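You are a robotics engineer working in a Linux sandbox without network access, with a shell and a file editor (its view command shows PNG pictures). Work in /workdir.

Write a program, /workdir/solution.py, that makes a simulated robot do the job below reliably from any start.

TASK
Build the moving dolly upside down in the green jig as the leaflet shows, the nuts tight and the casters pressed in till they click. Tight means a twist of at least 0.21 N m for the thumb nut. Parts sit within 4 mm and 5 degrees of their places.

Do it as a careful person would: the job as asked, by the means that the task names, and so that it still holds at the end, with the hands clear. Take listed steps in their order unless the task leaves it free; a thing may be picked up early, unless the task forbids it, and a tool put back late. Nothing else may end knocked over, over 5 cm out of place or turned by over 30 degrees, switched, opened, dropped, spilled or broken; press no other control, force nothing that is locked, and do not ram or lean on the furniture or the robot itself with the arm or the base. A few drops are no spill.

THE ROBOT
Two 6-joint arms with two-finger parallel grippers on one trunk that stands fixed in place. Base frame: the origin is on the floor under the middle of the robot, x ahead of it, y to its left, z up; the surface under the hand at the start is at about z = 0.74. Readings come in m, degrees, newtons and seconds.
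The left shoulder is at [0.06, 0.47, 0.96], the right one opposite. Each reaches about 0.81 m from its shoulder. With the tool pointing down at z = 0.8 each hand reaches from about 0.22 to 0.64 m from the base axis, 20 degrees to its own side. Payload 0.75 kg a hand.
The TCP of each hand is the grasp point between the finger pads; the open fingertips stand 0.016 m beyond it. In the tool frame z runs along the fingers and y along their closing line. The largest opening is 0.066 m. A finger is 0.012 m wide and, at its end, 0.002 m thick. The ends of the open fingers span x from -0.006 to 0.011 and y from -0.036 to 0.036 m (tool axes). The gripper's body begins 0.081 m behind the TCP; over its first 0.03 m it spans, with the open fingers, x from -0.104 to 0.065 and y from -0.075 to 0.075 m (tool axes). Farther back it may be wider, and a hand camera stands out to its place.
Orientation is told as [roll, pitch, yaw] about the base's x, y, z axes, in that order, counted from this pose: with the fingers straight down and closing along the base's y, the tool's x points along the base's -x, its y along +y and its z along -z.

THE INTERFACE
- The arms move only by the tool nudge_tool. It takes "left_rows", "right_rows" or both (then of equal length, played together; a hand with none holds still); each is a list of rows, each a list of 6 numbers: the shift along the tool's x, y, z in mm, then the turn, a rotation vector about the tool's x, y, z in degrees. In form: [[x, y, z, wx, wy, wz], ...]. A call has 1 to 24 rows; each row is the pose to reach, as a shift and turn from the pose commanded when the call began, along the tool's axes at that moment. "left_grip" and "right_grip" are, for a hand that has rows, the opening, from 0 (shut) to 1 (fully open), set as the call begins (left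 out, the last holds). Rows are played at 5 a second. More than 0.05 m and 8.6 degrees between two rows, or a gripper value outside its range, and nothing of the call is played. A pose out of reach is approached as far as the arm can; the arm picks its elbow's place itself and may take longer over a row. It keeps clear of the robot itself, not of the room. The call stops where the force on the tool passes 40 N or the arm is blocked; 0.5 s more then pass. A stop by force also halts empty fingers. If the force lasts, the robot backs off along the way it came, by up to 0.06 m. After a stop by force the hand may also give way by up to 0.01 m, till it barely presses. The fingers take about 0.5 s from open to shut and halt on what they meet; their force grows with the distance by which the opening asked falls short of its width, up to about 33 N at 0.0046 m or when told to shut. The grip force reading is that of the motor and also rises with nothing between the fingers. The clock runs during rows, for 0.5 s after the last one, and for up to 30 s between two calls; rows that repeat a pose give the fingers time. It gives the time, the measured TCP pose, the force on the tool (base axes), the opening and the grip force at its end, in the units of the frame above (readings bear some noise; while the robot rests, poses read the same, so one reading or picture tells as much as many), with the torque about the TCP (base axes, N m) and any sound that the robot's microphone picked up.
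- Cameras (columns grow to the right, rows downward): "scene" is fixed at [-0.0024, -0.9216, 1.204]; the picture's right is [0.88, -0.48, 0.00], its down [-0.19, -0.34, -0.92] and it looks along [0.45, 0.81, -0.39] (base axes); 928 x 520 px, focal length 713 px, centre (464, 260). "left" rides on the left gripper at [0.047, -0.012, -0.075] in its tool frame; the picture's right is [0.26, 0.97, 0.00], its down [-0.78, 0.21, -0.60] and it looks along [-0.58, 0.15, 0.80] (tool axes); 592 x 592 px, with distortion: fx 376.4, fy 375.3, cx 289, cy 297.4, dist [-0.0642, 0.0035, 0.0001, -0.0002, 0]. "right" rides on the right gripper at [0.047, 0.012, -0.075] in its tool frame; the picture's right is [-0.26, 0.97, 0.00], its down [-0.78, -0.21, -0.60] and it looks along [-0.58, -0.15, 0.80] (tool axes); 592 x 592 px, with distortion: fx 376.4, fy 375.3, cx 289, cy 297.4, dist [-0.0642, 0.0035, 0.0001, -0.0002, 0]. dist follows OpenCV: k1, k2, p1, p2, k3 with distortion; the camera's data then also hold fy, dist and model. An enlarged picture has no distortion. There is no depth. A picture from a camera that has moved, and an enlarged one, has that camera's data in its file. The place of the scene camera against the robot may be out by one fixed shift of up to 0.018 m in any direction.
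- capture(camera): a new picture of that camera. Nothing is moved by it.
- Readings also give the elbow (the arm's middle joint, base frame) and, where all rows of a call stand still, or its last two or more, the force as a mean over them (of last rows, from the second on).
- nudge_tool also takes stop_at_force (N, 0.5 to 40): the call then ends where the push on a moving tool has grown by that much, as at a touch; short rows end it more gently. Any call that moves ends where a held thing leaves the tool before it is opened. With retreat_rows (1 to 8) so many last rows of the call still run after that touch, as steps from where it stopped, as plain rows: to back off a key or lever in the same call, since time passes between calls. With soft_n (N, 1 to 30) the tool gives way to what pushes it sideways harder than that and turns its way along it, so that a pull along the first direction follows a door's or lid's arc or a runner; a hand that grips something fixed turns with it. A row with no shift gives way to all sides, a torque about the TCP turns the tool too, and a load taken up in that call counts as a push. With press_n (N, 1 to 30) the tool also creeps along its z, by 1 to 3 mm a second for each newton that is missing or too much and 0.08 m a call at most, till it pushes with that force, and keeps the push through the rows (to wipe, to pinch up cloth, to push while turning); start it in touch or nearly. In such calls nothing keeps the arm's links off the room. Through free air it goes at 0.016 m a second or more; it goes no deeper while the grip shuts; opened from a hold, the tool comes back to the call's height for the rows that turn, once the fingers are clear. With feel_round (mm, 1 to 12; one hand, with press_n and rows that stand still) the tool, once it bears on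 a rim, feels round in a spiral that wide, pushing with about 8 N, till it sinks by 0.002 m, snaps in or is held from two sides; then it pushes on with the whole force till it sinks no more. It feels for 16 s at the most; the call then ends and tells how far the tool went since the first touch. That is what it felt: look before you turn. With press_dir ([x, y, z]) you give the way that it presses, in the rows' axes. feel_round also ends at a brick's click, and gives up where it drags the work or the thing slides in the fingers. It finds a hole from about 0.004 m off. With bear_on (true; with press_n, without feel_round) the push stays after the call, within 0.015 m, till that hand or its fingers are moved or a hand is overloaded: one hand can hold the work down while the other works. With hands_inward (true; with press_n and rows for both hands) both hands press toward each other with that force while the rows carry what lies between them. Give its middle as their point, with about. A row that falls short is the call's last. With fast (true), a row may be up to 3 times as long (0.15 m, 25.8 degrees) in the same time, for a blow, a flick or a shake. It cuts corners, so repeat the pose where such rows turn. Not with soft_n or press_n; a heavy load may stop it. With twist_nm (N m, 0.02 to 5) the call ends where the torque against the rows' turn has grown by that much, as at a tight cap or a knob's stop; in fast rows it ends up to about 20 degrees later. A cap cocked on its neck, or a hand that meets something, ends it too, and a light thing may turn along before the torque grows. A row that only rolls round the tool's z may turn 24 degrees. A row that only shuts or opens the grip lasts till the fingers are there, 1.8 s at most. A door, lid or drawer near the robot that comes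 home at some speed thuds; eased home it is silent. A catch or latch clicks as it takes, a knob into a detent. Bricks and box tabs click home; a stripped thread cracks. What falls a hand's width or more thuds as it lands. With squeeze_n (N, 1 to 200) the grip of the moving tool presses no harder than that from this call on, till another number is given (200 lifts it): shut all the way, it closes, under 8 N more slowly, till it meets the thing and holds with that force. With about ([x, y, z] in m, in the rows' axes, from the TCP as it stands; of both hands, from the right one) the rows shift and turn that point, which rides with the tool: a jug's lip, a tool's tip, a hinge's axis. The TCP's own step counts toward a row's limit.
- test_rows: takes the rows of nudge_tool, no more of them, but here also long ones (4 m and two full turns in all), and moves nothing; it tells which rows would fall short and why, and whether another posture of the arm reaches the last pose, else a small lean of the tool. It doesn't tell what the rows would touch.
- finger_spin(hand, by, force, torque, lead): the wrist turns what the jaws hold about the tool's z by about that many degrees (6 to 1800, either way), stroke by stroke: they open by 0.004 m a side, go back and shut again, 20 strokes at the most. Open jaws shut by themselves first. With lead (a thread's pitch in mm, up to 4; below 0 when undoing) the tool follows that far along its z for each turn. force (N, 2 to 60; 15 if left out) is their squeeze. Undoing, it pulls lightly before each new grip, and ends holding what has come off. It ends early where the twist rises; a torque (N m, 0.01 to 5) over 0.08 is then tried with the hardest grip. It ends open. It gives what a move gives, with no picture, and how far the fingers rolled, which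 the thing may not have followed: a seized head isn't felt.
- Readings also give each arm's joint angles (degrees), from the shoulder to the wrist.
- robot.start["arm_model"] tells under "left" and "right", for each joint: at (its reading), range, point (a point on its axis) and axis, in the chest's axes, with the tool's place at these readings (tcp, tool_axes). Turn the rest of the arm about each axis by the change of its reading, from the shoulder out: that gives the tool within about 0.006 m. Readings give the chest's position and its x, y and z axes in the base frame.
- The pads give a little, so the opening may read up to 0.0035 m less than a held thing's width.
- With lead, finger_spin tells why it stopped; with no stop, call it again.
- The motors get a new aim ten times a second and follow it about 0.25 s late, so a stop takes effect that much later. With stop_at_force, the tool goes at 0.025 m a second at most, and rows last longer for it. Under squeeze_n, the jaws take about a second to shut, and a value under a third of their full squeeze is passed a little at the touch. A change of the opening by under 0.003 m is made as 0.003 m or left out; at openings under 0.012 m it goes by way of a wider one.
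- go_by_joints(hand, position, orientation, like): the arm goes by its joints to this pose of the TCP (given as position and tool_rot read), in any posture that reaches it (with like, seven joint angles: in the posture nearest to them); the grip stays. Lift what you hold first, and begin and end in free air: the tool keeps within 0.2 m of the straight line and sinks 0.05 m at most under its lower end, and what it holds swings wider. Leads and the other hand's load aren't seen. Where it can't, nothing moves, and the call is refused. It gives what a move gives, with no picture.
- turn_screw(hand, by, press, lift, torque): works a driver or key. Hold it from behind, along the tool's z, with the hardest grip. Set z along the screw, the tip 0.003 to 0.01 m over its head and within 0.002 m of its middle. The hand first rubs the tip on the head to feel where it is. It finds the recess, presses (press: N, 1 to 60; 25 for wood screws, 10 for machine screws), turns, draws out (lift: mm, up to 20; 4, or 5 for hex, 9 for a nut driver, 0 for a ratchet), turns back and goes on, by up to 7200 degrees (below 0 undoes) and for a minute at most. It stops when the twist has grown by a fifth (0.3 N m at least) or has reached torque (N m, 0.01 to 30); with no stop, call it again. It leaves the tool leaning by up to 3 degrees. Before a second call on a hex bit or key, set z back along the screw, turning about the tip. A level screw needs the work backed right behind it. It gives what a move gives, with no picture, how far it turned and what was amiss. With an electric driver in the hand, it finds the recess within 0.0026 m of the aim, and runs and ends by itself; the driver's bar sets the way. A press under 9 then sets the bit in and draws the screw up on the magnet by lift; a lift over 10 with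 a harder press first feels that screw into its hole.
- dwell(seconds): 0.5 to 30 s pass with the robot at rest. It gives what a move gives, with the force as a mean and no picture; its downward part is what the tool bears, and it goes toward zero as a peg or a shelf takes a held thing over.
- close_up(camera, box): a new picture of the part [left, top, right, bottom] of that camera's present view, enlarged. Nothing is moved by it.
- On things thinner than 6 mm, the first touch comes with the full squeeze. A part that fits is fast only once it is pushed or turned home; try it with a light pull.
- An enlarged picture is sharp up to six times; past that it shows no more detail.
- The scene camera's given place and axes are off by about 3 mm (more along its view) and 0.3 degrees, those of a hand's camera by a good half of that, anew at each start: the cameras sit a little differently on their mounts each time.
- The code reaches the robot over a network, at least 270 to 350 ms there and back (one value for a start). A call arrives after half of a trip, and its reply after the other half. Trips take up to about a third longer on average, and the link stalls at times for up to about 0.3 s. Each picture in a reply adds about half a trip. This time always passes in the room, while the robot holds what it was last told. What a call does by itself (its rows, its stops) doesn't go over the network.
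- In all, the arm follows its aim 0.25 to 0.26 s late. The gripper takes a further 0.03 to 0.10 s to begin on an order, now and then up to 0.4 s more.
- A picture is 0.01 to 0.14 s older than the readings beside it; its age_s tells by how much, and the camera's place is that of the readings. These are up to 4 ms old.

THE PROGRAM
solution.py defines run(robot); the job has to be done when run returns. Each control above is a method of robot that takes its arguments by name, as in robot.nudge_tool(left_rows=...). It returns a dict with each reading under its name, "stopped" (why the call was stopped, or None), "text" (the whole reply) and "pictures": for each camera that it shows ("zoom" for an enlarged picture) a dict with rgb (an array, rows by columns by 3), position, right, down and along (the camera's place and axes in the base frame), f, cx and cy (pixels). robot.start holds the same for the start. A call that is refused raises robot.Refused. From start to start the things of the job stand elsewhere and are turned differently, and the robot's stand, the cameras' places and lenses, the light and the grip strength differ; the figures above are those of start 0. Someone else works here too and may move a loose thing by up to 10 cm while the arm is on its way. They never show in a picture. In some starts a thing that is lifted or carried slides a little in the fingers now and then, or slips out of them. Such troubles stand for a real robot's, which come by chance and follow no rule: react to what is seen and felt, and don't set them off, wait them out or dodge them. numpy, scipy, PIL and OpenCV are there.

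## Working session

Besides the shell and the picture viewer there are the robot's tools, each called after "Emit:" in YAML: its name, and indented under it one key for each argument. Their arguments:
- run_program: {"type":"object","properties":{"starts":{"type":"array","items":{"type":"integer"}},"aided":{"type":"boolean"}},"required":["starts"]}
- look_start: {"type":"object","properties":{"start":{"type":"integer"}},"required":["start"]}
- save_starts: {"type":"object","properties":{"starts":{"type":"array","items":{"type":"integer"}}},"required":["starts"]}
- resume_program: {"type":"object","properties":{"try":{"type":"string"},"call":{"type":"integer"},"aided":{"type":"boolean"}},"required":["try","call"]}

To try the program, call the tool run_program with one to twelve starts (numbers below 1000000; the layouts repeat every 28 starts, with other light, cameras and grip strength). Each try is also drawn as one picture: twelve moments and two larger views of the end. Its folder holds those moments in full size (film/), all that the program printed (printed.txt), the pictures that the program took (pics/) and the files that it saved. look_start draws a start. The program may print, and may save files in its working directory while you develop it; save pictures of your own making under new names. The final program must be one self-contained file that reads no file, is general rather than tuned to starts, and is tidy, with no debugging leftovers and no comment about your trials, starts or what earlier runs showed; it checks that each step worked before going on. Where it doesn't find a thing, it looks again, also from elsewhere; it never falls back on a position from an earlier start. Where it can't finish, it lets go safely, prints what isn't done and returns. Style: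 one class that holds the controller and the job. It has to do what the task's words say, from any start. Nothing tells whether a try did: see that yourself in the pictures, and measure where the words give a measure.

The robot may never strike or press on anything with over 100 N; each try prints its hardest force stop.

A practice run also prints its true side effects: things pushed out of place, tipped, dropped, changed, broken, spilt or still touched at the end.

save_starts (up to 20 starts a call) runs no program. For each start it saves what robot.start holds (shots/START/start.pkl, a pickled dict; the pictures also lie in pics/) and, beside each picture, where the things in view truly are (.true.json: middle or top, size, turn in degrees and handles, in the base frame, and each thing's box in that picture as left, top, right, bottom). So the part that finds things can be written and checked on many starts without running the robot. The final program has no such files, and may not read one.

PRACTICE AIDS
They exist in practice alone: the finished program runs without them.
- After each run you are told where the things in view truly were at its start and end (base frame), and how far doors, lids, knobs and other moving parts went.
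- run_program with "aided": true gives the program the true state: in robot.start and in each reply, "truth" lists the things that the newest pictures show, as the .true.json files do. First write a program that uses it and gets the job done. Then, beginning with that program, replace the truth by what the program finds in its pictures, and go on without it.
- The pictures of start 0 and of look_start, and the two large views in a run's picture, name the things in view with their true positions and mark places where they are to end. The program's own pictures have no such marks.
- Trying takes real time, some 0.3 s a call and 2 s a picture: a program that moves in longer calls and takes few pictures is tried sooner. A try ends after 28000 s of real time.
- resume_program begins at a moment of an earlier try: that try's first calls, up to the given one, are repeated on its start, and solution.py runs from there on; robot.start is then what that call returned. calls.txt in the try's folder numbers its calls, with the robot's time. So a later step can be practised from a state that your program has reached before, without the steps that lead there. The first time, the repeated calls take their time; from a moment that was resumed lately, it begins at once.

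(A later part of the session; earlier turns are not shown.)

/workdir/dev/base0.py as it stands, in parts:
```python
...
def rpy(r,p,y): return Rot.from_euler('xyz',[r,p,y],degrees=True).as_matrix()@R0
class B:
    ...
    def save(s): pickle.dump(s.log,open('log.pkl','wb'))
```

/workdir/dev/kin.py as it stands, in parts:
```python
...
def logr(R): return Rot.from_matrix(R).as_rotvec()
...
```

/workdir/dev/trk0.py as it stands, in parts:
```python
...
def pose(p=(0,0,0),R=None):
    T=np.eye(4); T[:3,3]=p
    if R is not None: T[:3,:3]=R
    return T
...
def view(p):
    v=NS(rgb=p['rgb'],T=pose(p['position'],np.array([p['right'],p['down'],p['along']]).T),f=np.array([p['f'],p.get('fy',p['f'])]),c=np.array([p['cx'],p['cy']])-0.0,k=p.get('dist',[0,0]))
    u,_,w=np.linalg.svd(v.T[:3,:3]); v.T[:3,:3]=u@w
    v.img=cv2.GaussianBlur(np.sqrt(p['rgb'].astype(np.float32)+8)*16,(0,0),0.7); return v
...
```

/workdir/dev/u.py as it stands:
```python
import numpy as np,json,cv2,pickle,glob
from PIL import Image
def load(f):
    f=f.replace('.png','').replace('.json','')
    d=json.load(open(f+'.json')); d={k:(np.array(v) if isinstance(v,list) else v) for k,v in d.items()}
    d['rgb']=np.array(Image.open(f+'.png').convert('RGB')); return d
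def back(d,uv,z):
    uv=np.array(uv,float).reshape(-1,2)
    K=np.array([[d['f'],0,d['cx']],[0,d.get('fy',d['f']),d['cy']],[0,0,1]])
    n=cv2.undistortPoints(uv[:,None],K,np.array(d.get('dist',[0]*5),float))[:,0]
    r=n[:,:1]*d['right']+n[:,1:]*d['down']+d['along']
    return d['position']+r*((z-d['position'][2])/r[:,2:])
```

Emit:
run_program:
  starts: [1,2,3]

```text
start 1: the program ran to its end; ended at 323 s after 107 calls; force stops 0; side effects: none; picture: runs/009_start1/film.png
truly, at the start (base frame, m): middle slat middle [0.625, -0.126, 0.759], turned -3.0 degrees; carpeted rail middle [0.379, -0.32, 0.767], turned -90.0 degrees; long board middle [0.495, 0.145, 0.749], turned 1.0 degrees; carpeted rail middle [0.514, 0.36, 0.767], turned 51.0 degrees; long board middle [0.473, 0.223, 0.749], turned 2.0 degrees; washer middle [0.36, -0.493, 0.757], turned -90.0 degrees; washer middle [0.42, -0.493, 0.757], turned -90.0 degrees; washer middle [0.48, -0.493, 0.757], turned -90.0 degrees; washer middle [0.524, -0.495, 0.753], turned -90.0 degrees; thumb nut middle [0.63, -0.283, 0.747], turned -17.0 degrees; caster middle [0.545, -0.293, 0.755], turned -92.0 degrees; thumb nut middle [0.429, -0.443, 0.747], turned 120.0 degrees; caster middle [0.284, -0.465, 0.755], turned -34.0 degrees; thumb nut middle [0.62, -0.494, 0.747], turned 113.0 degrees; caster middle [0.622, -0.389, 0.755], turned -4.0 degrees; thumb nut middle [0.533, -0.454, 0.747], turned 163.0 degrees
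truly, at the end (base frame, m): middle slat middle [0.625, -0.126, 0.759], turned -3.0 degrees; carpeted rail middle [0.379, -0.32, 0.767], turned -90.0 degrees; long board middle [0.495, 0.145, 0.749], turned 1.0 degrees; carpeted rail middle [0.514, 0.36, 0.767], turned 51.0 degrees; long board middle [0.473, 0.223, 0.749], turned 2.0 degrees; washer middle [0.36, -0.493, 0.757], turned -90.0 degrees; washer middle [0.42, -0.493, 0.757], turned -90.0 degrees; washer middle [0.48, -0.493, 0.757], turned -90.0 degrees; washer middle [0.524, -0.495, 0.753], turned -90.0 degrees; thumb nut middle [0.63, -0.283, 0.747], turned -17.0 degrees; caster middle [0.545, -0.293, 0.755], turned -92.0 degrees; thumb nut middle [0.429, -0.443, 0.747], turned 120.0 degrees; caster middle [0.284, -0.465, 0.755], turned -34.0 degrees; thumb nut middle [0.62, -0.494, 0.747], turned 113.0 degrees; caster middle [0.622, -0.389, 0.755], turned -4.0 degrees; thumb nut middle [0.533, -0.454, 0.747], turned 163.0 degrees

start 2: the program ran to its end; ended at 324 s after 107 calls; force stops 0; side effects: none; picture: runs/009_start2/film.png
truly, at the start (base frame, m): middle slat middle [0.628, -0.096, 0.759], turned -177.0 degrees; carpeted rail middle [0.387, -0.32, 0.767], turned -83.0 degrees; long board middle [0.419, 0.115, 0.749], turned 179.0 degrees; carpeted rail middle [0.43, 0.383, 0.767], turned -108.0 degrees; long board middle [0.581, 0.245, 0.749], turned -11.0 degrees; washer middle [0.36, -0.493, 0.757], turned -90.0 degrees; washer middle [0.42, -0.491, 0.757], turned -88.0 degrees; washer middle [0.48, -0.493, 0.757], turned -90.0 degrees; washer middle [0.54, -0.493, 0.757], turned -90.0 degrees; thumb nut middle [0.625, -0.325, 0.747], turned 60.0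 degrees; caster middle [0.292, -0.237, 0.755], turned 155.0 degrees; thumb nut middle [0.636, -0.251, 0.747], turned -74.0 degrees; caster middle [0.278, -0.423, 0.755], turned 162.0 degrees; thumb nut middle [0.529, -0.336, 0.747], turned 64.0 degrees; caster middle [0.594, -0.447, 0.755], turned 49.0 degrees; thumb nut middle [0.713, -0.507, 0.747], turned -4.0 degrees
truly, at the end (base frame, m): middle slat middle [0.628, -0.096, 0.759], turned -177.0 degrees; carpeted rail middle [0.387, -0.32, 0.767], turned -83.0 degrees; long board middle [0.419, 0.115, 0.749], turned 179.0 degrees; carpeted rail middle [0.43, 0.383, 0.767], turned -108.0 degrees; long board middle [0.581, 0.245, 0.749], turned -11.0 degrees; washer middle [0.36, -0.493, 0.757], turned -90.0 degrees; washer middle [0.42, -0.491, 0.757], turned -88.0 degrees; washer middle [0.48, -0.493, 0.757], turned -90.0 degrees; washer middle [0.54, -0.493, 0.757], turned -90.0 degrees; thumb nut middle [0.625, -0.325, 0.747], turned 60.0 degrees; caster middle [0.292, -0.237, 0.755], turned 155.0 degrees; thumb nut middle [0.636, -0.251, 0.747], turned -74.0 degrees; caster middle [0.278, -0.423, 0.755], turned 162.0 degrees; thumb nut middle [0.529, -0.336, 0.747], turned 64.0 degrees; caster middle [0.594, -0.447, 0.755], turned 49.0 degrees; thumb nut middle [0.713, -0.507, 0.747], turned -4.0 degrees

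start 3: the program ran to its end; ended at 329 s after 107 calls; force stops 0; side effects: none; picture: runs/009_start3/film.png
truly, at the start (base frame, m): middle slat middle [0.621, -0.078, 0.759], turned 0.0 degrees; carpeted rail middle [0.405, -0.306, 0.767], turned -90.0 degrees; long board middle [0.464, 0.135, 0.749], turned -7.0 degrees; carpeted rail middle [0.525, 0.321, 0.767], turned -81.0 degrees; long board middle [0.46, 0.225, 0.749], turned 0.0 degrees; washer middle [0.36, -0.493, 0.757], turned -90.0 degrees; washer middle [0.42, -0.492, 0.757], turned -88.0 degrees; washer middle [0.497, -0.496, 0.753], turned -91.0 degrees; washer middle [0.54, -0.493, 0.757], turned -90.0 degrees; thumb nut middle [0.711, -0.48, 0.747], turned -73.0 degrees; caster middle [0.281, -0.39, 0.755], turned 147.0 degrees; thumb nut middle [0.615, -0.287, 0.747], turned 118.0 degrees; caster middle [0.286, -0.475, 0.755], turned -119.0 degrees; thumb nut middle [0.594, -0.346, 0.747], turned -89.0 degrees; caster middle [0.698, -0.367, 0.755], turned 39.0 degrees; thumb nut middle [0.637, -0.464, 0.747], turned 82.0 degrees
truly, at the end (base frame, m): middle slat middle [0.621, -0.078, 0.759], turned 0.0 degrees; carpeted rail middle [0.405, -0.306, 0.767], turned -90.0 degrees; long board middle [0.464, 0.135, 0.749], turned -7.0 degrees; carpeted rail middle [0.525, 0.321, 0.767], turned -81.0 degrees; long board middle [0.46, 0.225, 0.749], turned 0.0 degrees; washer middle [0.36, -0.493, 0.757], turned -90.0 degrees; washer middle [0.42, -0.492, 0.757], turned -88.0 degrees; washer middle [0.497, -0.496, 0.753], turned -91.0 degrees; washer middle [0.54, -0.493, 0.757], turned -90.0 degrees; thumb nut middle [0.711, -0.48, 0.747], turned -73.0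 degrees; caster middle [0.281, -0.39, 0.755], turned 147.0 degrees; thumb nut middle [0.615, -0.287, 0.747], turned 118.0 degrees; caster middle [0.286, -0.475, 0.755], turned -119.0 degrees; thumb nut middle [0.594, -0.346, 0.747], turned -89.0 degrees; caster middle [0.698, -0.367, 0.755], turned 39.0 degrees; thumb nut middle [0.637, -0.464, 0.747], turned 82.0 degrees
```

```bash
cd /workdir && head -32 runs/009_start1/out.txt; grep sync runs/009_start[23]/out.txt | cut -c1-110; cat > dev/an6.py <<'E'
import sys; sys.path.insert(0,'dev')
from base0 import *; from kin import *
np.set_printoptions(precision=2,suppress=True,linewidth=170)
for run in ['009_start1','009_start2','009_start3']:
    rec=pickle.load(open(f'runs/{run}/out.pkl','rb')); start=pickle.load(open(f'runs/{run}/log.pkl','rb'))[0][3]
    for h in ['left','right']:
        K=Kin(start,h); D=[r for r in rec if r[0]==h]; X=[[] for j in range(6)]; Y=[[] for j in range(6)]; TT=[];EE=[]
        for a,b in zip(D,D[1:]):
            if b[1]!='rows': continue
            q=b[2]; dq=q-a[2]; e=np.degrees(b[3]-q); p,R,J=K.fk(q); P,A=K.PP,K.AA
            tau=J.T@np.r_[b[4],b[5]]; TT.append(tau); EE.append(e)
            for j in range(6):
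                if abs(dq[j])>np.radians(4):
                    g=[np.cross(x-P[j],[0,0,-1])@A[j] for x in (P[2],P[4],p)]
                    X[j].append([1,np.sign(dq[j])]+({1:g,2:g[1:],3:g[2:],4:g[2:]}.get(j,[]))); Y[j].append(e[j])
        print(run,h)
        TT=np.array(TT);EE=np.array(EE)
        for j in range(6):
            c,*_=np.linalg.lstsq(np.array(X[j]),np.array(Y[j]),rcond=None); k=np.polyfit(TT[:,j],EE[:,j],1)
            print('  ',j,c,'res %.2f'%np.std(Y[j]-np.array(X[j])@c),'deg/Nm',k,'res %.2f'%np.std(EE[:,j]-np.polyval(k,TT[:,j])))
E
python3 dev/an6.py
```

```text
sync 1.0 [ 0.02  0.53  0.09 -0.09  0.18 -0.01] t: 1.0 left_position: [0.2892, 0.009, 1.0405] left_tool_rot: [2.0, 0.9, -0.3] left_ft_force: [1.1, -2.2, 4.0] left_ft_torque: [0.1, 0.04, -0.02] left_
rows 17 [29.96 41.20 45.58 -3.88 94.69 14.21] [ 0.10  0.29  0.69 -0.01 -0.31  0.42] None False
rows 2 [29.37 41.07 45.19 -3.41 94.72 13.98] [ 0.27  0.98  0.19  0.03  0.40  0.23] None False
rows 20 [ 38.27  15.45  86.80  18.91  78.98  72.68] [-0.22  1.84 -0.12 -0.39  0.15 -0.28] None False
rows 11 [ 12.00  34.02  58.55   6.21  85.05  48.09] [ 0.12  0.25  1.61  0.09 -0.47  0.21] None False
rows 9 [ 34.11  44.68  42.80  28.44  99.41  68.51] [-0.06  0.41  0.96 -0.35 -0.11 -0.43] None False
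rows 2 [ 34.64  44.27  41.48  28.58  99.49  67.53] [-0.43  0.95  0.92 -0.25  0.12  0.25] None False
rows 10 [ 37.14  33.29  55.02   1.95  91.63  47.53] [-0.45  1.91  0.28 -0.04 -0.01  0.39] None False
rows 22 [ 25.51 -13.01 121.60 -11.96  66.35  46.53] [ 0.18  1.17  0.05  0.35  0.17  0.08] None False
rows 21 [ 57.23  31.81  58.22 -10.81  96.88  33.21] [-0.15  0.16  1.47  0.14 -0.35  0.59] None False
rows 2 [ 56.98  31.86  58.43 -11.59  96.00  33.37] [ 0.12  0.29  1.09  0.38 -0.13  0.42] None False
rows 16 [ 15.77   1.58 105.93  22.93  79.65 -11.29] [ 0.36  1.11  0.32 -0.50 -0.04  0.43] None False
rows 12 [ 12.05  20.51  79.30 -10.17  75.04 -40.65] [ 0.20  0.52  0.71  0.36  0.28  0.25] None False
sync 1.1999999999999957 [ 0.20  0.53  0.69  0.31  0.28  0.26] t: 40.8 left_position: [0.5273, 0.4023, 0.9645] left_tool_rot: [9.6, 3.6, -54.5] left_ft_force: [-9.5, 2.2, -0.9] left_ft_torque: [-0.04, 0.12, 0.17] 
rows 17 [ 38.53  41.52  47.33   0.75  87.42   8.98] [-0.15  0.30  1.55  0.05 -0.24 -0.48] None False
rows 2 [36.73 41.41 47.35 -0.39 87.69  8.46] [ 0.07  0.42  1.50  0.19 -0.57  0.07] None False
rows 14 [ 25.79  28.13  65.95 -17.53  81.98 -29.63] [ 0.18  1.95  0.25  0.22  0.17  0.52] None False
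rows 15 [  0.82  28.57  71.81  24.09 105.90 -31.22] [ 0.39  1.35 -0.01 -0.27 -0.09  0.43] None False
rows 22 [  49.11    9.78  101.43    5.93   56.15   34.77] [-0.23  1.86 -0.14 -0.01  0.44 -0.26] None False
rows 2 [  49.53    9.46  101.65    5.79   55.48   34.52] [-0.40  1.66  0.03  0.04  0.44 -0.01] None False
rows 17 [ 21.08  40.26  53.21  17.43  77.87 -15.90] [ 0.29  0.56  0.80 -0.34  0.36  0.42] None False
rows 10 [ 30.91  39.00  48.04   1.31  94.31  11.42] [-0.22  1.93  0.52 -0.00  0.15 -0.01] None False
rows 19 [ -4.39  17.14 104.87  23.91  93.29  15.93] [ 0.22  1.72 -0.37 -0.32 -0.05 -0.31] None False
rows 2 [ -5.30  16.52 104.94  22.67  93.43  15.57] [ 0.20  1.74 -0.31 -0.04 -0.06  0.05] None False
rows 16 [ 41.53   9.01 101.31 -14.56  50.87  36.40] [-0.29  1.49  0.83  0.19  0.32 -0.50] None False
rows 19 [ 25.43  24.40  81.34 -17.21 107.66  10.76] [ 0.18  0.38  0.84  0.21 -0.35  0.25] None False
sync 1.0 [ 0.18  0.39  0.83  0.20 -0.35  0.25] t: 82.7 left_position: [0.4058, 0.3661, 0.9626] left_tool_rot: [25.8, 29.1, -7.7] left_ft_force: [-6.1, 2.7, -0.6] left_ft_torque: [-0.13, -0.08, 0.1]
rows 12 [ 9.56 17.55 95.41 15.21 94.56 -4.06] [ 0.35  1.57  0.07 -0.34  0.06  0.34] None False
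rows 2 [ 9.32 17.95 94.90 15.02 94.11 -4.17] [ 0.34  1.17  0.58 -0.06 -0.39  0.38] None False
rows 20 [ 40.24  43.80  34.64   4.12 104.09 -21.58] [-0.13  0.21  1.75  0.20 -0.30  0.46] None False
rows 10 [ 30.80  37.80  58.73  11.72  81.23 -28.40] [ 0.22  2.19  0.06 -0.12  0.19  0.08] None False
rows 20 [32.06 25.83 65.95 -1.18 95.72 32.32] [-0.34  1.75  0.42  0.07 -0.15 -0.53] None False
runs/009_start2/out.txt:sync 1.0 [-0.00  0.89 -0.07 -0.04  0.32 -0.01] t: 1.0 left_position: [0.2867, -0.019, 
runs/009_start2/out.txt:sync 1.0 [ 0.43  0.42  0.93 -0.03  0.33  0.21] t: 41.0 left_position: [0.526, 0.402, 0
runs/009_start2/out.txt:sync 1.0999999999999943 [ 0.21  0.30  1.06  0.20 -0.38  0.02] t: 83.3 left_position: [
runs/009_start2/out.txt:sync 1.0 [-0.30  1.51 -0.18  0.17  0.48 -0.23] t: 122.0 left_position: [0.4197, 0.2817
runs/009_start2/out.txt:sync 1.0 [ 0.34  0.35  1.09 -0.12 -0.14  0.07] t: 163.6 left_position: [0.5224, 0.4401
runs/009_start2/out.txt:sync 2.0 [ 0.36  0.94 -0.10 -0.07 -0.02 -0.15] t: 165.6 left_position: [0.3014, 0.4486
runs/009_start2/out.txt:sync 1.0 [-0.02  0.27  0.05 -0.00  0.02 -0.01] t: 166.6 left_position: [0.3007, 0.4487
runs/009_start2/out.txt:sync 1.0999999999999943 [ 0.27  2.16 -0.17 -0.18  0.40 -0.05] t: 205.6 left_position: 
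runs/009_start2/out.txt:sync 1.0 [-0.29  1.84  0.28  0.13 -0.23 -0.13] t: 245.0 left_position: [0.2983, 0.4499
runs/009_start2/out.txt:sync 1.1000000000000227 [-0.14  0.42  1.00  0.38 -0.06 -0.27] t: 287.3 left_position: 
runs/009_start2/out.txt:sync 1.0 [ 0.30  0.64  0.73  0.41  0.16  0.31] t: 324.1 left_position: [0.2981, 0.4503
runs/009_start3/out.txt:sync 1.0 [ 0.01  0.52  0.30 -0.05 -0.03  0.05] t: 1.0 left_position: [0.3516, -0.0077,
runs/009_start3/out.txt:sync 1.1000000000000014 [ 0.19  0.37  1.10  0.41 -0.18  0.33] t: 41.4 left_position: [
runs/009_start3/out.txt:sync 1.0 [ 0.28  0.59  0.69  0.28 -0.15  0.20] t: 84.3 left_position: [0.4054, 0.3653,
runs/009_start3/out.txt:sync 1.0999999999999943 [-0.24  1.19  0.35 -0.03  0.05 -0.27] t: 123.8 left_position: 
runs/009_start3/out.txt:sync 1.0 [ 0.05  0.58  0.75  0.01 -0.09  0.39] t: 166.0 left_position: [0.524, 0.4417,
runs/009_start3/out.txt:sync 2.0999999999999943 [ 0.52  0.93 -0.08 -0.42  0.10 -0.12] t: 168.1 left_position: 
runs/009_start3/out.txt:sync 1.0999999999999943 [ 0.01  0.16  0.15 -0.09 -0.08  0.02] t: 169.2 left_position: 
runs/009_start3/out.txt:sync 1.0999999999999943 [ 0.05  1.62  0.64  0.12 -0.22 -0.23] t: 208.7 left_position: 
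runs/009_start3/out.txt:sync 1.1000000000000227 [-0.28  1.72  0.47  0.46 -0.21 -0.65] t: 248.8 left_position: 
runs/009_start3/out.txt:sync 1.1000000000000227 [-0.06  0.35  1.21  0.30 -0.51 -0.17] t: 291.6 left_position: 
runs/009_start3/out.txt:sync 1.0 [ 0.12  0.47  0.96  0.47 -0.06  0.31] t: 329.2 left_position: [0.2985, 0.4502
009_start1 left
   0 [ 0.01 -0.24] res 0.09 deg/Nm [0.05 0.03] res 0.26
   1 [ 1.08 -0.81  7.34 -3.75  0.82] res 0.19 deg/Nm [-0.15  1.17] res 0.63
   2 [-1.54 -0.47  6.61  0.98] res 0.32 deg/Nm [0.13 0.64] res 0.38
   3 [-0.01 -0.12  2.81] res 0.11 deg/Nm [0.01 0.  ] res 0.23
   4 [-0.05 -0.14  2.29] res 0.23 deg/Nm [-0.01 -0.09] res 0.29
   5 [-0.   -0.38] res 0.14 deg/Nm [ 2.74 -0.04] res 0.17
009_start1 right
   0 [ 0.04 -0.28] res 0.12 deg/Nm [0.28 0.04] res 0.25
   1 [-0.15 -0.71  2.51  0.61  0.95] res 0.17 deg/Nm [-0.12  1.03] res 0.59
   2 [-0.53 -0.51  3.29  0.75] res 0.22 deg/Nm [0.15 0.57] res 0.26
   3 [-0.01 -0.11  4.08] res 0.13 deg/Nm [0.19 0.06] res 0.25
   4 [-0.02 -0.13  1.02] res 0.18 deg/Nm [-0.03  0.01] res 0.21
   5 [ 0.01 -0.27] res 0.19 deg/Nm [2.34 0.01] res 0.21
009_start2 left
   0 [ 0.   -0.26] res 0.12 deg/Nm [0.11 0.04] res 0.26
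   1 [-0.45 -0.87  2.69  1.53  0.52] res 0.24 deg/Nm [-0.24  1.28] res 0.66
   2 [-0.76 -0.6   5.13 -0.48] res 0.57 deg/Nm [0.18 0.58] res 0.38
   3 [-0.03 -0.12  1.89] res 0.10 deg/Nm [-0.06  0.01] res 0.22
   4 [ 0.04 -0.18  2.56] res 0.29 deg/Nm [-0.06 -0.01] res 0.30
   5 [ 0.   -0.28] res 0.15 deg/Nm [ 2.64 -0.  ] res 0.17
009_start2 right
   0 [-0.  -0.3] res 0.14 deg/Nm [ 0.27 -0.  ] res 0.27
   1 [ -2.88  -0.69 -11.04  11.96   0.61] res 0.19 deg/Nm [-0.06  1.04] res 0.60
   2 [-1.38 -0.41  6.1   0.71] res 0.28 deg/Nm [0.12 0.52] res 0.29
   3 [-0.01 -0.11  3.28] res 0.12 deg/Nm [0.29 0.  ] res 0.23
   4 [-0.   -0.08  2.22] res 0.23 deg/Nm [0.   0.03] res 0.25
   5 [ 0.02 -0.34] res 0.17 deg/Nm [2.72 0.01] res 0.21
009_start3 left
   0 [-0.04 -0.27] res 0.15 deg/Nm [0.13 0.01] res 0.27
   1 [-2.41 -0.73 -5.56 10.66 -1.1 ] res 0.24 deg/Nm [-0.18  1.31] res 0.59
   2 [ 0.47 -0.42 -1.68  1.99] res 0.46 deg/Nm [0.11 0.51] res 0.48
   3 [ 0.03 -0.13  2.81] res 0.11 deg/Nm [0.26 0.03] res 0.25
   4 [-0.03 -0.05  2.27] res 0.31 deg/Nm [-0.01 -0.  ] res 0.33
   5 [-0.02 -0.39] res 0.17 deg/Nm [ 2.63 -0.05] res 0.22
009_start3 right
   0 [-0.04 -0.23] res 0.15 deg/Nm [ 0.21 -0.04] res 0.24
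   1 [-0.93 -0.73 -2.05  4.33  0.79] res 0.19 deg/Nm [0.09 1.02] res 0.64
   2 [ 0.97 -0.48 -0.53 -0.93] res 0.32 deg/Nm [0.14 0.55] res 0.34
   3 [-0.01 -0.13  2.49] res 0.15 deg/Nm [0.37 0.04] res 0.21
   4 [-0.06  0.01  3.2 ] res 0.21 deg/Nm [-0.01 -0.04] res 0.28
   5 [-0.02 -0.36] res 0.19 deg/Nm [2.63 0.01] res 0.24
```

```bash
cd /workdir && cat > dev/an7.py <<'E'
import sys; sys.path.insert(0,'dev')
from base0 import *; from kin import *; from trk0 import *
np.set_printoptions(precision=3,suppress=True,linewidth=170)
for n in range(14):
    s=pickle.load(open(f'shots/{n}/start.pkl','rb')); m=s['arm_model']['right']; P=np.array(m['point'])
    print(n,s['chest position'],np.array(s['chest axes'])[0],P[1],s['arm_model']['left']['point'][1],np.linalg.norm(P[3]-P[1]).round(4),np.linalg.norm(P[5]-P[3]).round(4),np.linalg.norm(P[5]-m['tcp']).round(4),[round(s['pictures'][h]['f']) for h in('left','right')],s['pictures']['right']['rgb'].shape)
def Rx(a): return rod(np.array([a,0,0]))
def Ry(a): return rod(np.array([0,a,0]))
def Rz(a): return rod(np.array([0,0,a]))
C=np.array([[0,0,1],[0,1,0],[-1,0,0]])
def fk(q,sg):
    e=Rz(q[0])@Ry(q[1])@[60,0,300]; R=Rz(q[0])@Ry(q[1]+q[2]-np.pi/2); w=e+R@[300,0,0]; R=R@Rx(q[3])@Ry(q[4])@Rx(q[5])@C
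    return np.array([60,470*sg,960])+w+R[:,2]*199.7,R
log=pickle.load(open('runs/005_start1/log.pkl','rb')); last=log[0][3]
E={'left':[],'right':[]}; M={'left':[],'right':[]}
for n,name,k,r,p,_ in log:
    if 'right_position' in r: last=r
    for h in p:
        if h=='scene':continue
        q=np.radians(last[h+'_joint angles'])[J6]; P,R=fk(q,1 if h=='left' else -1); Rr=rpy(*last[h+'_tool_rot'])
        E[h].append(np.r_[np.array(last[h+'_position'])*1000-P,np.degrees(logr(Rr@R.T))])
        v=view({**p[h],'rgb':np.zeros((9,9,3),np.uint8)}); v.T[:3,3]*=1000
        A=inv(pose(P,R))@v.T; B_=inv(pose(np.array(last[h+'_position'])*1000,Rr))@v.T
        M[h].append(np.r_[A[:3,3],np.degrees(logr(A[:3,:3])),B_[:3,3],np.degrees(logr(B_[:3,:3]))])
for h in E: print(h,np.mean(E[h],0),np.std(E[h],0)); print(np.std(M[h],0))
print(p, last['right_joint angles'])
E
python3 dev/an7.py | cut -c1-400
```

```text
0 [0.0001, 0.0001, 0.96] [ 1. -0.  0.] [ 0.06 -0.47  0.  ] [0.06, 0.47, 0.0] 0.3058 0.3 0.1997 [376, 376] (592, 592, 3)
1 [-0.0001, 0.0001, 0.9598] [ 1. -0.  0.] [ 0.06 -0.47  0.  ] [0.06, 0.47, 0.0] 0.3059 0.3 0.1997 [376, 376] (592, 592, 3)
2 [-0.0, -0.0001, 0.9601] [ 1. -0.  0.] [ 0.06 -0.47  0.  ] [0.06, 0.47, 0.0] 0.3059 0.3 0.1997 [376, 376] (592, 592, 3)
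3 [-0.0, 0.0, 0.96] [ 1. -0.  0.] [ 0.06 -0.47  0.  ] [0.06, 0.47, 0.0] 0.3059 0.3 0.1997 [376, 376] (592, 592, 3)
4 [-0.0001, -0.0001, 0.96] [ 1. -0.  0.] [ 0.06 -0.47  0.  ] [0.06, 0.47, 0.0] 0.3058 0.3001 0.1997 [376, 376] (592, 592, 3)
5 [0.0001, 0.0001, 0.9602] [ 1. -0.  0.] [ 0.06 -0.47  0.  ] [0.06, 0.47, 0.0] 0.3059 0.3 0.1997 [376, 376] (592, 592, 3)
6 [-0.0, -0.0002, 0.9599] [ 1. -0.  0.] [ 0.06 -0.47  0.  ] [0.06, 0.47, 0.0] 0.3059 0.3 0.1997 [376, 376] (592, 592, 3)
7 [0.0, 0.0, 0.9601] [ 1. -0.  0.] [ 0.06 -0.47  0.  ] [0.06, 0.47, 0.0] 0.3059 0.3 0.1997 [376, 376] (592, 592, 3)
8 [0.0, -0.0001, 0.9599] [ 1. -0.  0.] [ 0.06 -0.47  0.  ] [0.06, 0.47, 0.0] 0.3058 0.3001 0.1997 [376, 376] (592, 592, 3)
9 [-0.0001, 0.0001, 0.96] [ 1. -0.  0.] [ 0.06 -0.47  0.  ] [0.06, 0.47, 0.0] 0.3059 0.3 0.1998 [376, 376] (592, 592, 3)
10 [0.0001, -0.0, 0.9599] [ 1. -0.  0.] [ 0.06 -0.47  0.  ] [0.06, 0.47, 0.0] 0.3058 0.3 0.1997 [376, 376] (592, 592, 3)
11 [0.0001, -0.0, 0.9599] [ 1. -0.  0.] [ 0.06 -0.47  0.  ] [0.06, 0.47, 0.0] 0.3059 0.3 0.1997 [376, 376] (592, 592, 3)
12 [-0.0, 0.0, 0.96] [ 1. -0.  0.] [ 0.06 -0.47  0.  ] [0.06, 0.47, 0.0] 0.3058 0.3 0.1997 [376, 376] (592, 592, 3)
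13 [0.0001, -0.0, 0.9601] [ 1. -0.  0.] [ 0.06 -0.47  0.  ] [0.06, 0.47, 0.0] 0.3058 0.3 0.1997 [376, 376] (592, 592, 3)
left [  -0.132 -932.938    0.282  -22.197   -0.074  -43.499] [ 0.273 88.655  0.338 32.215  0.061 87.386]
[382.798 344.703 138.965  31.038  51.609  93.658   1.139   0.677   0.803   0.221   0.203   0.149]
right [-0.205 -0.306  0.106 -0.003 -0.012 -0.039] [0.244 0.227 0.257 0.055 0.038 0.049]
[1.274 0.745 0.786 0.198 0.2   0.143 1.483 0.732 0.871 0.192 0.183 0.128]
{} [-10.0, -31.9, 0.0, 121.1, 0.4, 90.7, -10.1]
```

```bash
mkdir -p /workdir/dev/src && cd /workdir/dev/src && cat > a_geometry.py <<'E'
"""Builds the moving dolly upside down in its jig, with two arms and their hand cameras.

Lengths are millimetres and angles radians. The work frame has its origin on the table under
the middle of the jig, x along the rails, y along the long boards and z up.
"""
from types import SimpleNamespace

import cv2
import numpy as np
from scipy.spatial import ConvexHull
from scipy.spatial.transform import Rotation

cv2.setNumThreads(1)
inverse = np.linalg.inv
norm = np.linalg.norm
rad = np.radians
X, Y, Z = np.eye(3)


# ---------------------------------------------------------------- poses

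def turn(vector):
    """Rotation matrices from rotation vectors."""
    vector = np.array(vector, float)
    return Rotation.from_rotvec(vector.reshape(-1, 3)).as_matrix().reshape(vector.shape + (3,))


def about(axis, angle):
    return turn(np.asarray(angle, float)[..., None] * axis)


def turn_vector(matrix):
    matrix = np.array(matrix)
    return Rotation.from_matrix(matrix.reshape(-1, 3, 3)).as_rotvec().reshape(matrix.shape[:-1])


def swing(a, b):
    """The shortest rotation that takes the unit vector a to b."""
    axis = np.cross(a, b)
    sine = norm(axis, axis=-1, keepdims=True)
    return turn(axis / np.maximum(sine, 1e-9) * np.arctan2(sine, (a * b).sum(-1, keepdims=True)))


def unit(vector):
    return vector / np.maximum(norm(vector, axis=-1, keepdims=True), 1e-9)


def pose(place=(0, 0, 0), axes=np.eye(3)):
    place = np.asarray(place, float)
    result = np.zeros(np.broadcast_shapes(place.shape[:-1], axes.shape[:-2]) + (4, 4))
    result[..., :3, :3], result[..., :3, 3], result[..., 3, 3] = axes, place, 1
    return result


def carry(frame, points):
    """Points (n by 3) of one or many frames, in the frames' parent."""
    return points @ np.swapaxes(frame[..., :3, :3], -1, -2) + frame[..., None, :3, 3]


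def spot(frame, point):
    return frame[..., :3, :3] @ np.asarray(point, float) + frame[..., :3, 3]


def shifted(frame, shift):
    return pose(frame[..., :3, 3] + shift, frame[..., :3, :3])


def moved(frame, step):
    """The frame shifted by step[:3] and turned by step[3:] about its own origin."""
    return pose(frame[..., :3, 3] + step[..., :3], turn(step[..., 3:]) @ frame[..., :3, :3])


def step_to(goal, frame):
    """The step that moves the frame onto the goal."""
    turned = turn_vector(goal[..., :3, :3] @ np.swapaxes(frame[..., :3, :3], -1, -2))
    return np.concatenate([goal[..., :3, 3] - frame[..., :3, 3], turned], -1)


def slopes(function, at, steps):
    """Numerical derivative of a vector function."""
    value = function(at)
    return np.stack([(function(at + d) - value) / d.sum() for d in np.diag(steps)], -1)


# ---------------------------------------------------------------- shapes

def solid(corners, colour=None):
    """A convex body: its planes, its triangles and its edges with the normals on both sides."""
    corners = np.asarray(corners, float)
    hull = ConvexHull(corners)
    normals, edges = hull.equations[:, :3], []
    for face, (triangle, neighbours) in enumerate(zip(hull.simplices, hull.neighbors)):
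        for opposite, other in enumerate(neighbours):
            bend = normals[face] @ normals[other]
            if other > face and bend < 0.9995:
                ends = corners[np.delete(triangle, opposite)].ravel()
                edges.append(np.r_[ends, normals[face], normals[other], bend < 0.75])
    return SimpleNamespace(corners=corners, planes=np.unique(hull.equations.round(5), axis=0),
                           triangles=corners[hull.simplices], normals=normals,
                           edges=np.array(edges), colour=colour)


def rectangle(length, width, z, at=(0, 0)):
    return np.array([[at[0] + a * length / 2, at[1] + b * width / 2, z]
                     for a in (-1, 1) for b in (-1, 1)])


def circle(radius, z, at=(0, 0), sides=20):
    angle = np.arange(sides) * 2 * np.pi / sides
    return np.c_[at[0] + radius * np.cos(angle), at[1] + radius * np.sin(angle), np.full(sides, z)]


def block(length, width, low, high, at=(0, 0), colour=None):
    return solid(np.r_[rectangle(length, width, low, at), rectangle(length, width, high, at)], colour)


def lathe(profile, at=(0, 0), colour=None, sides=20, frame=np.eye(4)):
    """A body of revolution from (radius, height) pairs."""
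    return solid(carry(frame, np.vstack([circle(r, z, at, sides) for r, z in profile])), colour)


def rim(radius, z, at=(0, 0), facing=1, frame=np.eye(4)):
    """A circle drawn on a face, such as the mouth of a hole."""
    points = carry(frame, circle(radius, z, at))
    normal = np.tile(facing * frame[:3, 2], (len(points), 1))
    edges = np.c_[points, np.roll(points, 1, 0), normal, normal, np.ones(len(points))]
    return SimpleNamespace(planes=None, edges=edges, colour=None)


def skin(body, spacing):
    """Evenly spread points on a body, with their normals."""
    a, b, c = body.triangles.swapaxes(0, 1)
    reach = np.cumsum(norm(np.cross(b - a, c - a), axis=1)) / 2
    count = np.arange(max(1, round(reach[-1] / spacing ** 2)))
    face = np.searchsorted(reach, (count + 0.5) / len(count) * reach[-1])
    u, v = np.sqrt((count * 0.7549 + 0.3) % 1)[:, None], ((count * 0.5698 + 0.6) % 1)[:, None]
    return (1 - u) * a[face] + u * (1 - v) * b[face] + u * v * c[face], body.normals[face]


def wire(edges, spacing):
    """Points along edges."""
    points = [np.linspace(e[:3], e[3:6], int(norm(e[3:6] - e[:3]) / spacing) + 2) for e in edges]
    points = np.vstack(points)
    return points[np.unique(np.round(points / (0.6 * spacing)), axis=0, return_index=True)[1]]


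def shape(parts, spacing):
    """Bodies and rims as one rigid shape, with a coloured skin."""
    bodies = [part for part in parts if part.planes is not None]
    points, normals, colours = [], [], []
    for body in bodies:
        place, normal = skin(body, spacing)
        bare = np.ones(len(place), bool)
        for other in bodies:
            if other is not body:
                outside = (place + spacing / 2 * normal) @ other.planes[:, :3].T + other.planes[:, 3]
                bare &= outside.max(1) > 0
        points.append(place[bare])
        normals.append(normal[bare])
        colours += [str(body.colour)] * bare.sum()
    corners = np.vstack([body.corners for body in bodies])
    edges = np.vstack([part.edges for part in parts])
    return SimpleNamespace(
        bodies=bodies, edges=edges, points=np.vstack(points), normals=np.vstack(normals),
        colours=np.array(colours), spacing=spacing, corners=corners, size=norm(corners, axis=1).max(),
        edge_colours=np.concatenate([[str(part.colour)] * len(part.edges) for part in parts]),
        hull=wire(edges[edges[:, 12] > 0], spacing))

E
cat > /workdir/dev/an8.py <<'E'
import sys; sys.path.insert(0,'/workdir/dev')
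from u import *
import numpy as np
# colour statistics of table / jig in the start pictures
np.set_printoptions(precision=2,suppress=True,linewidth=170)
ims=[]
for n in range(14):
    s=pickle.load(open(f'/workdir/shots/{n}/start.pkl','rb'))
    ims.append(np.vstack([cv2.resize(s['pictures'][h]['rgb'],(230,230),interpolation=cv2.INTER_AREA) for h in('left','right')]))
Image.fromarray(np.vstack([np.hstack(ims[:7]),np.hstack(ims[7:])])).save('/workdir/m.png')
E
python3 /workdir/dev/an8.py
```

```text
(no output)
```

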